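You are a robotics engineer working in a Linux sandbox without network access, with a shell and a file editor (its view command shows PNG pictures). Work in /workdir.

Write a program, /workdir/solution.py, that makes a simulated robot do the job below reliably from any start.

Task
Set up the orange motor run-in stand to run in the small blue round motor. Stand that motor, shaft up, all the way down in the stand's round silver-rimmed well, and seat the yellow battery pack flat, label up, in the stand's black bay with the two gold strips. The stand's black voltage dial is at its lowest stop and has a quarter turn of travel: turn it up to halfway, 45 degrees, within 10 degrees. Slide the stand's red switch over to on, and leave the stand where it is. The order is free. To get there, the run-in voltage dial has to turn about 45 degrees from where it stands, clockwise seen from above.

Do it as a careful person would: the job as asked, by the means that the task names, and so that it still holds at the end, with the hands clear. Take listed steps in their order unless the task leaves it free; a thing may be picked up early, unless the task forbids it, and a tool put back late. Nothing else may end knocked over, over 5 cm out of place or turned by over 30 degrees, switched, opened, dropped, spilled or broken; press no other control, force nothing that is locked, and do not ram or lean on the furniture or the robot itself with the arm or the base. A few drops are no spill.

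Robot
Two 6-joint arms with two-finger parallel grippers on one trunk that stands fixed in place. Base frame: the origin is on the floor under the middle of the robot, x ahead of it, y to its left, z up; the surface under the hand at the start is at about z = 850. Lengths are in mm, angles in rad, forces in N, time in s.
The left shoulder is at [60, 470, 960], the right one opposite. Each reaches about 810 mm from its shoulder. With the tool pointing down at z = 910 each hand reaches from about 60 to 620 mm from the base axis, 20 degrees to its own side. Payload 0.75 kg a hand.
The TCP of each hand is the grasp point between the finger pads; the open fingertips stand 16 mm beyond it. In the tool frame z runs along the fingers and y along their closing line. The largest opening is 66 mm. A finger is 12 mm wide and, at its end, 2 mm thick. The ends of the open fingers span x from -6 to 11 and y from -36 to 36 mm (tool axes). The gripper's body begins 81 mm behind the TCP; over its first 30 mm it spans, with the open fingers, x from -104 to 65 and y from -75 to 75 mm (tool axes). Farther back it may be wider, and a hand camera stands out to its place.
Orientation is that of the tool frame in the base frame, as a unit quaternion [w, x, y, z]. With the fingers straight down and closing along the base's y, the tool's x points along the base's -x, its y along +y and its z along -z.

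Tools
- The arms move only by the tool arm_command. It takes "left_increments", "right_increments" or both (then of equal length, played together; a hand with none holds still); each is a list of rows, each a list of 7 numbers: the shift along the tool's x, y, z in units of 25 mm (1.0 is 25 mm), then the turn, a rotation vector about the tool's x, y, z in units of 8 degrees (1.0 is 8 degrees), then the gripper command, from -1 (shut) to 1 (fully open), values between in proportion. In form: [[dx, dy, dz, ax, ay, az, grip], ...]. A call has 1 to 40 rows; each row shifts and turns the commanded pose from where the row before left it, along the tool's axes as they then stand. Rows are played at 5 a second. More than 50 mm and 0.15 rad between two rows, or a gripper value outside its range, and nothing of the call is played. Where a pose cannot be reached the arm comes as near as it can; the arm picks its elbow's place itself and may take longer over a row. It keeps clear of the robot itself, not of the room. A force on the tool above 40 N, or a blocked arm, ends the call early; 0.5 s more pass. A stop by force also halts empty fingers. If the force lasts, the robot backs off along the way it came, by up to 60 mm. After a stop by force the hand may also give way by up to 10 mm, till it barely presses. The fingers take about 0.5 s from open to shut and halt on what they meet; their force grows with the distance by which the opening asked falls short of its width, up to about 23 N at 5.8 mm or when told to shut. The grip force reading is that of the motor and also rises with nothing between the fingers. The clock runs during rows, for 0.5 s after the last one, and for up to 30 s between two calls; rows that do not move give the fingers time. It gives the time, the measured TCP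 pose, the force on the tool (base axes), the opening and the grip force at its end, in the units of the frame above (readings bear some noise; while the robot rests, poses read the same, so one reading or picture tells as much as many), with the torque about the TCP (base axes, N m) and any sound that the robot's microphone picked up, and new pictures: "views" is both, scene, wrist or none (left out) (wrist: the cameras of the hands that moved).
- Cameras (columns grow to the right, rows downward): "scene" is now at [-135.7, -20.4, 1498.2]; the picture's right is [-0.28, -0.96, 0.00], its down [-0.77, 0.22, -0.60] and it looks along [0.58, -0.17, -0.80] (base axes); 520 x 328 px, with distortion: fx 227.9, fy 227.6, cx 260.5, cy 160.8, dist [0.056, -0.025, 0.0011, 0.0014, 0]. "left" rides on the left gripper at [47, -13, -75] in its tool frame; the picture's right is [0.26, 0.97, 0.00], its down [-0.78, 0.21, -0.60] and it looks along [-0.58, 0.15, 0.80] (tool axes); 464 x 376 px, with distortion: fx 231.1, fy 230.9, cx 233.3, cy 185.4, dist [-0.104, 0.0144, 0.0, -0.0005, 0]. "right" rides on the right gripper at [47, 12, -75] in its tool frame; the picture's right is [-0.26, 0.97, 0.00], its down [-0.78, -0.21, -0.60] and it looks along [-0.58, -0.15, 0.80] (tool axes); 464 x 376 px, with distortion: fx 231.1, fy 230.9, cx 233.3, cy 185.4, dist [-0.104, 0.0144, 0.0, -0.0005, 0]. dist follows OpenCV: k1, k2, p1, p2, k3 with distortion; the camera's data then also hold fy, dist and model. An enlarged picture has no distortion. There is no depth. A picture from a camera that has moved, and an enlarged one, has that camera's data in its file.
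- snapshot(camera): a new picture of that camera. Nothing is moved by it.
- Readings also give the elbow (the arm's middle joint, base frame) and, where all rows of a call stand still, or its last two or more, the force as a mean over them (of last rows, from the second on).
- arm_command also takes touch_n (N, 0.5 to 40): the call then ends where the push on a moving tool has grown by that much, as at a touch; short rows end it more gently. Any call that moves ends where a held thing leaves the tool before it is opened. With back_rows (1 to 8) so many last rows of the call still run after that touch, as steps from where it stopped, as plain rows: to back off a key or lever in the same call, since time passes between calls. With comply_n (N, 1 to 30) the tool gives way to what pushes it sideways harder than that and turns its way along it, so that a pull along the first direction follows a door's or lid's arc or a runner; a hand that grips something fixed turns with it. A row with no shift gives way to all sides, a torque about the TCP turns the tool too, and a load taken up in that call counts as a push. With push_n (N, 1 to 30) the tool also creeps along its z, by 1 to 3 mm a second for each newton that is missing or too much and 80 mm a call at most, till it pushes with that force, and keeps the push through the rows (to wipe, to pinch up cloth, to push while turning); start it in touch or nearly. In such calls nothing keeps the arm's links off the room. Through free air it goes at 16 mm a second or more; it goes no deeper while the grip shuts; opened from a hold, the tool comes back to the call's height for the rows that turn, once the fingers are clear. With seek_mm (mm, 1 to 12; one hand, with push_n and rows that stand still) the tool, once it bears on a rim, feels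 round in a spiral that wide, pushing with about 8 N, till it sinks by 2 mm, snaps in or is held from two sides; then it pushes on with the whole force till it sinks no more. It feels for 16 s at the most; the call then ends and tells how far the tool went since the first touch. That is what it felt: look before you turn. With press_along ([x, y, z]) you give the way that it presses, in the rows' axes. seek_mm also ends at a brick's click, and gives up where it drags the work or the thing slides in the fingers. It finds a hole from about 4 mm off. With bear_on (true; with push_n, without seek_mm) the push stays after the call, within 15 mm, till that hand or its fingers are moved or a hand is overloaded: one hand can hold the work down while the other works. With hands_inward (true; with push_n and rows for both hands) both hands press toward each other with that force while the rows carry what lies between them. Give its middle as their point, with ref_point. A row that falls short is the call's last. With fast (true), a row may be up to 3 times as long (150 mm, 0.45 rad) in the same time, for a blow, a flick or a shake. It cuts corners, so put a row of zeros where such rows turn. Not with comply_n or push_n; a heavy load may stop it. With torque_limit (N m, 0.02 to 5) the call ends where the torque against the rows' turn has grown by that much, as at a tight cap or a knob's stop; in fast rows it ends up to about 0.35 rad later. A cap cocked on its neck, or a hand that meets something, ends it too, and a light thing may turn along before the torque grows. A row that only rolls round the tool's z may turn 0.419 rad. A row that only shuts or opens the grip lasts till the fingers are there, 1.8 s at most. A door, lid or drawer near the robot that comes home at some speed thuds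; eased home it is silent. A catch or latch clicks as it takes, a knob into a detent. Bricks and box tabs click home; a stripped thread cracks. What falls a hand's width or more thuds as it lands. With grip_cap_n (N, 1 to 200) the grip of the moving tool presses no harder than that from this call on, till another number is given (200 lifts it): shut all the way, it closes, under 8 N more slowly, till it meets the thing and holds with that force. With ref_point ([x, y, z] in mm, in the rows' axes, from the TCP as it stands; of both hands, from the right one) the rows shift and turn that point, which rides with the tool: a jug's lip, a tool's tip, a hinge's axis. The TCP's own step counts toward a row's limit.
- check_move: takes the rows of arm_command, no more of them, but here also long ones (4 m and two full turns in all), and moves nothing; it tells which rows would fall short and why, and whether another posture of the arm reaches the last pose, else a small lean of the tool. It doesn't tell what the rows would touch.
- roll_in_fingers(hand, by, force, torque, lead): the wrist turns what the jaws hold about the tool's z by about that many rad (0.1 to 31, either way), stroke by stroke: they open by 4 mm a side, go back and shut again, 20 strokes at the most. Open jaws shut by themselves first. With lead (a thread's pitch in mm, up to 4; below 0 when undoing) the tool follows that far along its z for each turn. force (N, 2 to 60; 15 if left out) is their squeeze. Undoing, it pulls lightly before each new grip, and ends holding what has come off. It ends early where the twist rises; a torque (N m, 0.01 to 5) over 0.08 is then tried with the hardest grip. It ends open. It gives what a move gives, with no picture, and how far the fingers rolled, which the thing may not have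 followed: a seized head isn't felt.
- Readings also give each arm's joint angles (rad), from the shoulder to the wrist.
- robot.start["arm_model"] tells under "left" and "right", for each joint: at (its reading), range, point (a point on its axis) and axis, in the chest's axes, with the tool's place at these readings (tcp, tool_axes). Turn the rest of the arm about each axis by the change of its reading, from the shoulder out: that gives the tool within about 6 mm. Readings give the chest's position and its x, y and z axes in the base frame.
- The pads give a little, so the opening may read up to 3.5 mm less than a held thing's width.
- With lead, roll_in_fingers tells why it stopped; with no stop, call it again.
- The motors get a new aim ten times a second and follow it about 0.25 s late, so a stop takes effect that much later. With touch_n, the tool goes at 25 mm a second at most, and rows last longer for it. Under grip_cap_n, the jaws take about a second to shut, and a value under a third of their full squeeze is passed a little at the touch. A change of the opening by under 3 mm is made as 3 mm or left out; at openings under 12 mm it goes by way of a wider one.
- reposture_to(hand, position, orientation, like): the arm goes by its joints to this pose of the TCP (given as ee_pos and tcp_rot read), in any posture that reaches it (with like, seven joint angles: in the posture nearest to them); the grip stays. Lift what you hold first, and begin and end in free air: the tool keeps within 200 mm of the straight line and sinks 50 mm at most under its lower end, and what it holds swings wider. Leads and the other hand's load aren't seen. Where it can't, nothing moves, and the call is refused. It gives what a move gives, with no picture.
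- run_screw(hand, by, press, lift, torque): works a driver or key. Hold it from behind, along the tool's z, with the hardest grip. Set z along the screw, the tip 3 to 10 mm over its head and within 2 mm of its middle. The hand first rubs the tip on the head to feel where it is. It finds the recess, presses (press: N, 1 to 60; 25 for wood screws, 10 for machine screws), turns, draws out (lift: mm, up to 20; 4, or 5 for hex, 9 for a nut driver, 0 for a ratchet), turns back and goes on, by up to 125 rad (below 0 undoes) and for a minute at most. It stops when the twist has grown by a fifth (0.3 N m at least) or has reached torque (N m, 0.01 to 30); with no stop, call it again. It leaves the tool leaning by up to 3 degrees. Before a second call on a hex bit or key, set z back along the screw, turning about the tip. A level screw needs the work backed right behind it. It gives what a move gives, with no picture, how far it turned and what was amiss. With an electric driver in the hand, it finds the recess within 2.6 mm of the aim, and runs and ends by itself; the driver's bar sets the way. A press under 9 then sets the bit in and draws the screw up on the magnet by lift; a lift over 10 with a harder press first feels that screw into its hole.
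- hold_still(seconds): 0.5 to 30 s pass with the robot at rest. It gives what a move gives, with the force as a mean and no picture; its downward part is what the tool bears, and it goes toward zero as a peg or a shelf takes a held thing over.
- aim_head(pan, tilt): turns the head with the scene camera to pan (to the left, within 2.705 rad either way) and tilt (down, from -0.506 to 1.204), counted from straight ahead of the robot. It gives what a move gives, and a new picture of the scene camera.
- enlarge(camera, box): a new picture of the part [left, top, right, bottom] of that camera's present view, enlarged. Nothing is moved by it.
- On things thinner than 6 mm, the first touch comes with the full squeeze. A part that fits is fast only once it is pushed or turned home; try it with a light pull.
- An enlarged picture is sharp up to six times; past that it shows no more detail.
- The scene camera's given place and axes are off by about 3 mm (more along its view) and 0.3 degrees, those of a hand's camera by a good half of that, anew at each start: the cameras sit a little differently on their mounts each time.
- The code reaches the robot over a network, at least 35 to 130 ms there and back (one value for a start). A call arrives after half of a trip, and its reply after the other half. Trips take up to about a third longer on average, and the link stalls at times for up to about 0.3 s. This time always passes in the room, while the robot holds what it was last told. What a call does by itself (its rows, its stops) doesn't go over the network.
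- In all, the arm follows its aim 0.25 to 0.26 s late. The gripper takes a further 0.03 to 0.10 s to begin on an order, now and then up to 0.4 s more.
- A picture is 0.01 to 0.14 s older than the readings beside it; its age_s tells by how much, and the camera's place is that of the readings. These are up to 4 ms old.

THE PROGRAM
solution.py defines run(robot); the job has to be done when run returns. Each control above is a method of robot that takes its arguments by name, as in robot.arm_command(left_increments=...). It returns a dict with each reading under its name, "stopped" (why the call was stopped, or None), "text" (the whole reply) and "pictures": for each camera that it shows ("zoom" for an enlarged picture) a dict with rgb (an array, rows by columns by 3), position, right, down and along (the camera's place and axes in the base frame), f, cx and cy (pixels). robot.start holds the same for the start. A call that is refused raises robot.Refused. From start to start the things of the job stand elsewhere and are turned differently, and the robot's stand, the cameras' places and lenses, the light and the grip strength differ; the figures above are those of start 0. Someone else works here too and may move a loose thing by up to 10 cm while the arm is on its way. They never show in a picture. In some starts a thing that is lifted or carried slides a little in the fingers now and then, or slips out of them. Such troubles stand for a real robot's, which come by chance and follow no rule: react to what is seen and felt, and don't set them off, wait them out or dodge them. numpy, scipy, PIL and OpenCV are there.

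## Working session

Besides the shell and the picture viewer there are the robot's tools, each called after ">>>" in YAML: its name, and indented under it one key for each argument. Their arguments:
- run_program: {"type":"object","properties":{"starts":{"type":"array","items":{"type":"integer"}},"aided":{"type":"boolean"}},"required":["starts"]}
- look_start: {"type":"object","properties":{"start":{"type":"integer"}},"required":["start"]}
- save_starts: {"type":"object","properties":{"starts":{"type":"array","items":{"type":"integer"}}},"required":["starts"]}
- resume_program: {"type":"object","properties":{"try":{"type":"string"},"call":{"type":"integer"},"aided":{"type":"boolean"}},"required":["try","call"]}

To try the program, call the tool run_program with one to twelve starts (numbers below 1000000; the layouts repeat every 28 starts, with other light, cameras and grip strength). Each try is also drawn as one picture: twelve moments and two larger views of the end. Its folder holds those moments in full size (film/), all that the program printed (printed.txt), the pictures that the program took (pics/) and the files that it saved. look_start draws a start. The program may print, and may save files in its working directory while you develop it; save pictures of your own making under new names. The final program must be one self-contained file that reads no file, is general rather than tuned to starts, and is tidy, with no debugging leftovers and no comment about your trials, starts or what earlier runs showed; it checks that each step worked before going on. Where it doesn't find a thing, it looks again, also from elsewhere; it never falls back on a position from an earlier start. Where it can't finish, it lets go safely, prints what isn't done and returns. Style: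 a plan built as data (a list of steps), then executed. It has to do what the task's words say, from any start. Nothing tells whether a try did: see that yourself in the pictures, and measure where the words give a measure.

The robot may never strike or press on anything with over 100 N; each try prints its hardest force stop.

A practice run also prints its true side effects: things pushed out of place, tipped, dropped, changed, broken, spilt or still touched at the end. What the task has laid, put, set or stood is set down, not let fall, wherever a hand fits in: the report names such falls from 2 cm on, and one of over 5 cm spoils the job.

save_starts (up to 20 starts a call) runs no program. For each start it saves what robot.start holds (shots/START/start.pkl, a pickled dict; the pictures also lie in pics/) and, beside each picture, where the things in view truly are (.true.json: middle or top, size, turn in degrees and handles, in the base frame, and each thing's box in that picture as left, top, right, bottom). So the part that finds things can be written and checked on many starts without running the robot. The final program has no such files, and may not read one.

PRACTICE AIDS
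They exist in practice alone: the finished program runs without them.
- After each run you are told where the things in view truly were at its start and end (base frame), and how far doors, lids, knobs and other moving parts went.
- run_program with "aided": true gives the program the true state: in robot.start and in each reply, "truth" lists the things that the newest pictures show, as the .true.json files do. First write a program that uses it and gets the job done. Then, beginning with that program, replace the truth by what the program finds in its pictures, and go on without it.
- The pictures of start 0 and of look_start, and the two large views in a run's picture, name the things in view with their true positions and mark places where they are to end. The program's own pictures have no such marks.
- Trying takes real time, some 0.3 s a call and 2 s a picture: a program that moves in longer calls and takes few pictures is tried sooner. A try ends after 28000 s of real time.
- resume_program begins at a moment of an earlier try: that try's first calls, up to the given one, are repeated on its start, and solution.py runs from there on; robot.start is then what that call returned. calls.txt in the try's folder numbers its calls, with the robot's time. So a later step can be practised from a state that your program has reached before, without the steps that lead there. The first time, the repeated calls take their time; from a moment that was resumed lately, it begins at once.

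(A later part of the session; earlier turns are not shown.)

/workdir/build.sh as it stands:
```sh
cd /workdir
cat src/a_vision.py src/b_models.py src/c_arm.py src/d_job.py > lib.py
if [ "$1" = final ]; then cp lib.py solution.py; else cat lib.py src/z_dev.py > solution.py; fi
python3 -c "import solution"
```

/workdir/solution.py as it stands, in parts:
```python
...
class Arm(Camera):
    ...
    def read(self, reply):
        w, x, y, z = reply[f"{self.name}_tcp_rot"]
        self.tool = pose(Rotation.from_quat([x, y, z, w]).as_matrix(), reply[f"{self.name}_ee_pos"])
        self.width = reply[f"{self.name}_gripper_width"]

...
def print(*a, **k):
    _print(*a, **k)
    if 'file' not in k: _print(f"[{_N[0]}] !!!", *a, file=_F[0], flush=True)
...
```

```bash
cd /workdir && cat src/b_models.py
```

```text
# ---------------------------------------------------------------- the things

HEADINGS = [turn("z", a) for a in range(0, 360, 15)]


class Thing:
    """A model of something to be seen.

    `rests` are the poses in which it can lie on a level support, and `patch_area` bounds the patch of its colour.
    `coloured(eye)` gives the solid that shows that colour and those that cover some of it, `edges(eye)` its outlines.
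    """

    def closely(self, view, guess, T, loose):
        """A fit from a pose T that is nearly right."""
        return fit(view, guess, self.edges(view.eye(guess)), (6, 4, 3, 2), loose, T)

    def turned_round(self, T):
        """The pose that has the same outline as T, but lies the other way round."""
        return T @ turn("z", 180)

    def marks(self, view, T):
        """What speaks for a pose, apart from its outlines."""
        return 0.0


class Part(Thing):
    """A loose thing that has a seat on the stand.

    It can rest on each of its `faces`, or be propped up in one of its `leanings`.
    A sighting that scores above `unmistakable` is not of something else of its colour.
    It goes in at `seat` turned by any of `spins`, with `play` mm to spare; `seat_rim` is `seat_depth` above that.
    """

    def __init__(self):
        slants = [turn(axis, angle) for axis, angle in product("xy", (-50, -25, 25, 50))]
        self.leanings = [self.on_ground(heading @ slant @ face)
                         for heading, slant, face in product(HEADINGS[::2], slants, self.faces[:2])]

    def on_ground(self, T):
        """T, shifted so that the part touches the level 0."""
        return shift(z=-apply(T, self.solid)[:, 2].min()) @ T

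    def nearest_alike(self, T, other):
        """Of the poses that look the same as T, the nearest to another."""
        return min((T @ spin for spin in self.spins), key=lambda alike: apart(alike, other)[1])

    def face_down(self, T):
        return self.faces[0] if tilt(T) < 60 else max(self.faces, key=lambda face: face[2, :3] @ T[2, :3])

    def is_seated(self, camera, T):
        """A picture tells distance poorly, so T is judged where its line of sight meets the level of the seat."""
        seat = camera.stand @ self.seat
        off = self.nearest_alike(inv(seat) @ T, np.eye(4))
        sight = camera.view.eye(seat) - off[:3, 3]
        aside = off[:2, 3] - sight[:2] * off[2, 3] / sight[2]
        return norm(aside) < 5 and abs(off[2, 3]) < 6.5 and tilt(off) < 7 and apart(off, np.eye(4))[1] < 16


class Stand(Thing):
    """Origin: under its middle. x is to the right and y away from someone who reads its lettering."""
    name, colour, height = "stand", "orange", 26.0
    patch_area = (6000, 32000)
    rests = [turn("z", a) for a in range(0, 360, 10)]
    PLATE, DIAL, HALFWAY, SWITCH, TRAVEL = 26.0, (4.0, -26.0), 90.0, (-47.0, -28.6), 8.0
    body = rounded_box(75, 54.9, 6.7, PLATE, 4.1)
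    display = box(0, 22, 25.85, 13.8, 25.6, 26)
    bay = rounded_box(19.75, 28.75, PLATE, 36.8, 1) + [-50, 14, 0]
    mouth = box(-50, 14, 17, 26, 36.8)
    well = ring(48, 20, 17, PLATE, 41.6)
    dial = ring(*DIAL, 10.8, PLATE, 42.1)
    slot = box(-43, SWITCH[1], 8.95, 4.5, PLATE)
    knob = rounded_box(3.9, 3.7, PLATE, 34, 0.8) + [*SWITCH, 0]
    knob_way = np.vstack([knob, knob + [TRAVEL, 0, 0]])
    surface = np.vstack([[(x, y, 26) for x in range(-75, 76, 5) for y in range(-55, 56, 5)], well[40:], dial[40:],
                         [(x, y, 37) for x in (-70, -50, -30) for y in range(-15, 44, 4)]])

    def under(self, T, point, margin=0.0):
        """Whether the stand at T is under a point."""
        return bool((np.abs(apply(inv(T), point)[:2]) < np.array([75, 55]) + margin).all())

    def coloured(self, eye):
        return self.body, [self.display, self.bay, self.dial, self.well[40:]]

    def edges(self, eye):
        tall = [self.bay, self.well, self.dial]
        return [Edge(self.body, "orange", 1, (), tall + [self.knob_way]),
                Edge(self.display, "orange", -1, [self.body], tall),
                Edge(self.bay, "orange", -1, [self.body], [self.display, self.dial, self.knob_way, self.slot]),
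                Edge(self.dial, "orange", -1, [self.body], [self.display, self.bay, self.well]),
                Edge(self.well[40:], "orange", -1, [self.body], [self.display, self.dial]),
                Edge(ring(*self.DIAL, 6.7, 42.1), "light", 1),
                Edge(box(-57, 14, 2.1, 20.1, 27.6), "orange", 1, [self.mouth]),
                Edge(box(-43, 14, 2.1, 20.1, 27.6), "orange", 1, [self.mouth])]

    def pointer(self, view, T):
        """The direction of the dial's white pointer, anticlockwise from the stand's x."""
        angles = np.arange(0.0, 360.0, 1.0)
        rays = np.c_[np.cos(np.radians(angles)), np.sin(np.radians(angles)), np.zeros(len(angles))]
        light = sum(view.sample("light", view.project(apply(T, rays * radius + [*self.DIAL, 42.3])))
                    for radius in (8.0, 8.6, 9.2)) / 3
        light -= np.median(light)
        if light.max() < 15:
            raise Trouble("the dial's pointer can't be seen")
        near = np.argmax(light) + np.arange(-10, 11)
        return float(np.average(near, weights=np.maximum(light[near % 360] - light.max() / 2, 0)))

    def slider(self, view, T):
        """How far the red switch stands from off."""
        places = np.arange(-2.0, self.TRAVEL + 2.1, 0.2)
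        contrast = []
        for place in places:
            _, pixels, normals = edge_points(view, T @ shift(place), Edge(self.knob, "red", 1), 2.0)
            drop = view.sample("red", pixels - 1.5 * normals) - view.sample("red", pixels + 1.5 * normals)
            contrast.append(drop.mean() if len(drop) > 8 else 0.0)
        if max(contrast) < 15:
            raise Trouble("the switch can't be seen")
        return float(places[np.argmax(contrast)])


class Motor(Part):
    """Origin: under its middle, with z along the shaft and x towards a screw hole.

    It makes contact only with its screw holes in line with the two gold pads in the well.
    """
    name, colour, round = "motor", "blue", True
    seat, seat_depth, seat_rim = shift(48, 20, Stand.PLATE), 16.0, ring(48, 20, 14.2, 42)[::4]
    height, radius, grip_point = 31.2, 12.2, (0, 0, 25.5)
    spins, play = [np.eye(4), turn("z", 180)], 0.9
    patch_area, unmistakable = (40, 620), 0.78
    solid = ring(0, 0, radius, 0, height)
    sleeve = ring(0, 0, 12.5, 8.2, 26.15)
    head = ring(0, 0, 12.5, 26.15, height)
    foot = ring(0, 0, 12.5, 0, 8.2)
    holes = [ring(8.5, 0, 1.2, height), ring(-8.5, 0, 1.2, height),
             ring(0, 7.66, 1.8, height + 0.15), ring(0, -7.66, 1.8, height + 0.15)]
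    shaft = np.vstack([ring(0, 0, 3.2, height, 33.2), ring(0, 0, 1.2, 43)])
    faces = [np.eye(4), shift(-15, 0, 12.2) @ turn("y", 90), shift(15, 0, 12.2) @ turn("y", -90)]
    rests = faces[:1] + [heading @ face for heading, face in product(HEADINGS, faces[1:2])]

    def coloured(self, eye):
        return self.sleeve, [self.head] if eye[2] > 26 else [self.foot] if eye[2] < 8 else []

    def edges(self, eye):
        sleeve, covers = self.coloured(eye)
        return [Edge(sleeve, "blue", 1, (), covers, 0.3)] + [Edge(cover, "blue", -1, [sleeve]) for cover in covers]

    def turned_round(self, T):
        return T @ shift(z=34.35) @ turn("y", 180) if tilt(T) > 45 else T

    def marks(self, view, T):
        """How clearly the gold tabs show at its foot."""
        return view.channel["yellow per light"][view.paint(apply(T, ring(0, 0, 13, 0, 4.1)))].max(initial=0) / 50

    def closely(self, view, guess, T, loose):
        """Where it stands with its top in view, its screw holes and vents tell how the motor is spun."""
        eye = view.eye(guess)
        if tilt(guess) > 45 or eye[2] < self.height + 0.2 * norm(eye):
            return super().closely(view, guess, T, loose)
        edges = self.edges(eye) + [Edge(hole, "light", -1, (), [self.shaft]) for hole in self.holes]
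        edges.append(Edge(ring(0, 0, 11.32, self.height), "light", 1, (), [self.shaft], 0.3))
        angles = np.arange(0, 90, 2)
        holes = np.array([hole.mean(0) for hole in self.holes])
        light = view.sample("light", view.project([apply(T @ turn("z", a), holes) for a in angles]))
        darkest = angles[np.argmin(light.sum(1))]
        spins = [turn("z", darkest), turn("z", darkest - 90)]
        return max((fit(view, guess @ spin, edges, (8, 5, 3, 2), (*loose[:3], 20), T @ spin)
                    for spin in spins if apart(T @ spin, guess)[1] < 25 + 5 * loose[3]),
                   key=lambda found: found[1], default=(T, 0.0))


class Pack(Part):
    """Origin: under its middle, with z out of the label and y towards the terminal end."""
    name, colour, round = "battery pack", "yellow", False
    seat, seat_depth, seat_rim = shift(-50, 14, 28), 9.0, Stand.mouth[[0, 2, 3, 1]]
    height, radius, grip_point = 17.0, 28.0, (0, 0, 14.5)
    spins, play = [np.eye(4)], 1.3
    patch_area, unmistakable = (200, 2200), 0.6
    solid = rounded_box(15, 24.05, 0.4, height, 1.45)
    label = box(0, -6.58, 13.25, 15.58, height)
    end = np.array([(x, 24.1, z) for x in (-13.5, 13.5) for z in (1.5, 15)])
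    faces = [np.eye(4), shift(z=17) @ turn("y", 180),
             shift(-8.5, 0, 15) @ turn("y", 90), shift(8.5, 0, 15) @ turn("y", -90),
             shift(0, 8.5, 24) @ turn("x", 90), shift(0, -8.5, 24) @ turn("x", -90)]
    rests = [heading @ face for heading, face in product(HEADINGS, faces)]

    def coloured(self, eye):
        ends = [self.end * [1, np.sign(eye[1]), 1]] * int(abs(eye[1]) > 25)
        return self.solid, ends + [self.label] * int(eye[2] > self.height + 5)

    def edges(self, eye):
        solid, covers = self.coloured(eye)
        return [Edge(solid, "yellow per light", 1)] + [
            Edge(cover, "yellow per light" if cover is self.label else "log light", -1) for cover in covers]


STAND, MOTOR, PACK = Stand(), Motor(), Pack()


def painted(view, thing, T):
    solid, covers = thing.coloured(view.eye(T))
    return view.paint(apply(T, solid), [apply(T, cover) for cover in covers] + view.blind)


def overlap(a, b):
    return (a & b).sum() / max((a | b).sum(), 1)


def patch_mask(view, pixels):
    mask = np.zeros(view.size[::-1], bool)
    mask[pixels[:, 1], pixels[:, 0]] = True
    return mask


def laid_on(view, thing, T, pixels):
    """T, shifted level so that the thing's coloured part is centred on the pixels."""
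    for _ in range(2):
        middle = apply(T, (0, 0, thing.height / 2))
        shown = np.argwhere(painted(view, thing, T))[:, ::-1]
        whole = len(shown) and view.shows(shown, 1).all()
        here, there = view.on_level([shown.mean(0) if whole else view.project(middle), pixels.mean(0)], middle[2])
        T = shift(*(there - here)) @ T
    return T


def recognise(view, thing, rests, place, pixels, loose):
    """Which of the thing's resting poses at a place best explains a patch of its colour, and how well it does.

    Glare may wash out much of the colour, so the likelier poses are also ranked by their outlines alone.
    """
    def refined(guess, start=None):
        T, _ = fit(view, guess, thing.edges(view.eye(guess)), (10, 6), loose, start)
        T, share = thing.closely(view, guess, T, loose)
        return Sighting((2 * share + overlap(painted(view, thing, T), patch)) / 3, T)

    patch = patch_mask(view, pixels)
    poses = [laid_on(view, thing, shift(*place) @ rest, pixels) for rest in rests]
    poses.sort(key=lambda T: -overlap(painted(view, thing, T), patch))
    starts = [(T, swung(view, T, thing.edges(view.eye(T)), 16)[0]) for k, T in enumerate(poses) if k < 8 or tilt(T) < 1]
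    starts.sort(key=lambda pair: -pair[1].score)
    best = best_of([refined(T) for T in poses[:4]] + [refined(T, start.pose) for T, start in starts[:4]])
    return max(best, refined(thing.turned_round(best.pose)), key=lambda one: one.score + thing.marks(view, one.pose))


def track(view, thing, guess, loose):
    """The pose of a thing near a guess. Where the outlines agree poorly, the fit begins anew from round about."""
    best, best_share = thing.closely(view, guess, guess, loose)
    edges = thing.edges(view.eye(guess))
    for _, start in swung(view, guess, edges, 18) if best_share < 0.8 else []:
        T, share = thing.closely(view, guess, fit(view, guess, edges, (12, 8), loose, start)[0], loose)
        if share > best_share + 0.02:
            best, best_share = T, share
    if best_share < 0.4:
        raise Trouble(f"the {thing.name} isn't seen where it was expected")
    return best


def near_walls(view, rim):
    """Those walls under a seat's rim that hide the lower part of what stands in the seat."""
    sides = zip(rim, np.roll(rim, -1, 0))
    return [np.array([a, b, a - (0, 0, 16), b - (0, 0, 16)]) for a, b in sides
            if np.cross(b - a, view.T[:3, 3] - a)[2] < 0]
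```

View /workdir/runs/019_start63/film.png

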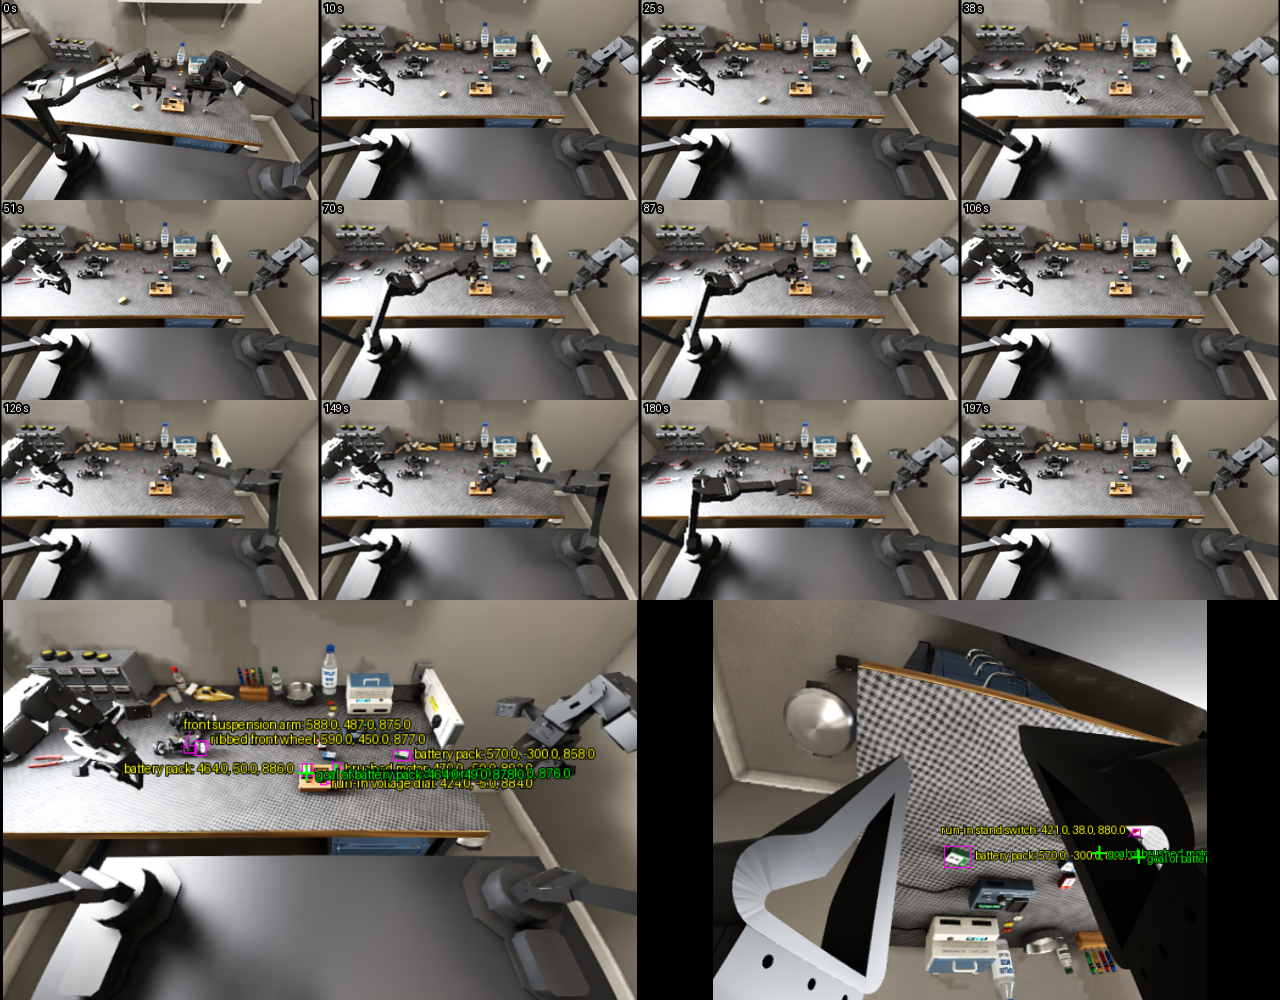

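```bash
cd /workdir && rm -rf src_v4 && cp -r src src_v4 && sh build.sh final && wc -l solution.py && awk 'length>120' solution.py | wc -l
python3 - <<'E'
import ast,re,collections
s=open('solution.py').read()
t=ast.parse(s)
defs=[]
for n in ast.walk(t):
    if isinstance(n,(ast.FunctionDef,ast.ClassDef)): defs.append(n.name)
    if isinstance(n,ast.Name) and isinstance(n.ctx,ast.Store): defs.append(n.id)
    if isinstance(n,ast.Attribute) and isinstance(n.ctx,ast.Store): defs.append(n.attr)
    if isinstance(n,ast.alias): defs.append(n.asname or n.name)
    if isinstance(n,ast.arg): defs.append(n.arg)
uses=collections.Counter()
for n in ast.walk(t):
    if isinstance(n,ast.Name) and isinstance(n.ctx,ast.Load): uses[n.id]+=1
    if isinstance(n,ast.Attribute) and isinstance(n.ctx,ast.Load): uses[n.attr]+=1
print('unused:',sorted({d for d in defs if not uses[d]}))
for w in ('open(','truth','pickle','trial','start 0','debug','TODO','imwrite','sleep','print('):
    print(w,[i+1 for i,l in enumerate(s.splitlines()) if w in l])
E
grep -n '#' solution.py
```

```text
1274 solution.py
0
unused: ['_']
open( []
truth []
pickle []
trial []
start 0 []
debug []
TODO []
imwrite []
sleep []
print( [1243, 1247, 1272, 1274]
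22:# ---------------------------------------------------------------- geometry
99:# ---------------------------------------------------------------- pictures
101:# For each colour: its range of hues, and how strong it has to be, as a share of the brightness and in any case.
216:# The outline of a convex solid that has more (sign 1) or less (sign -1) of a colour than what is round it.
315:# ---------------------------------------------------------------- the things
578:# ---------------------------------------------------------------- cameras and arms
781:# ---------------------------------------------------------------- choosing how to hold and carry
788:# `grasp` is the tool's pose in the frame of the thing; the fingers shut from `opening` to `width`.
886:# ---------------------------------------------------------------- the job
898:    # Finding things
1009:    # Moving things
1145:    # The steps; each gives the arm whose camera is left looking at the result
1198:    # The checks; each needs the stand's pose from the camera's latest picture
1216:# ---------------------------------------------------------------- the plan
```

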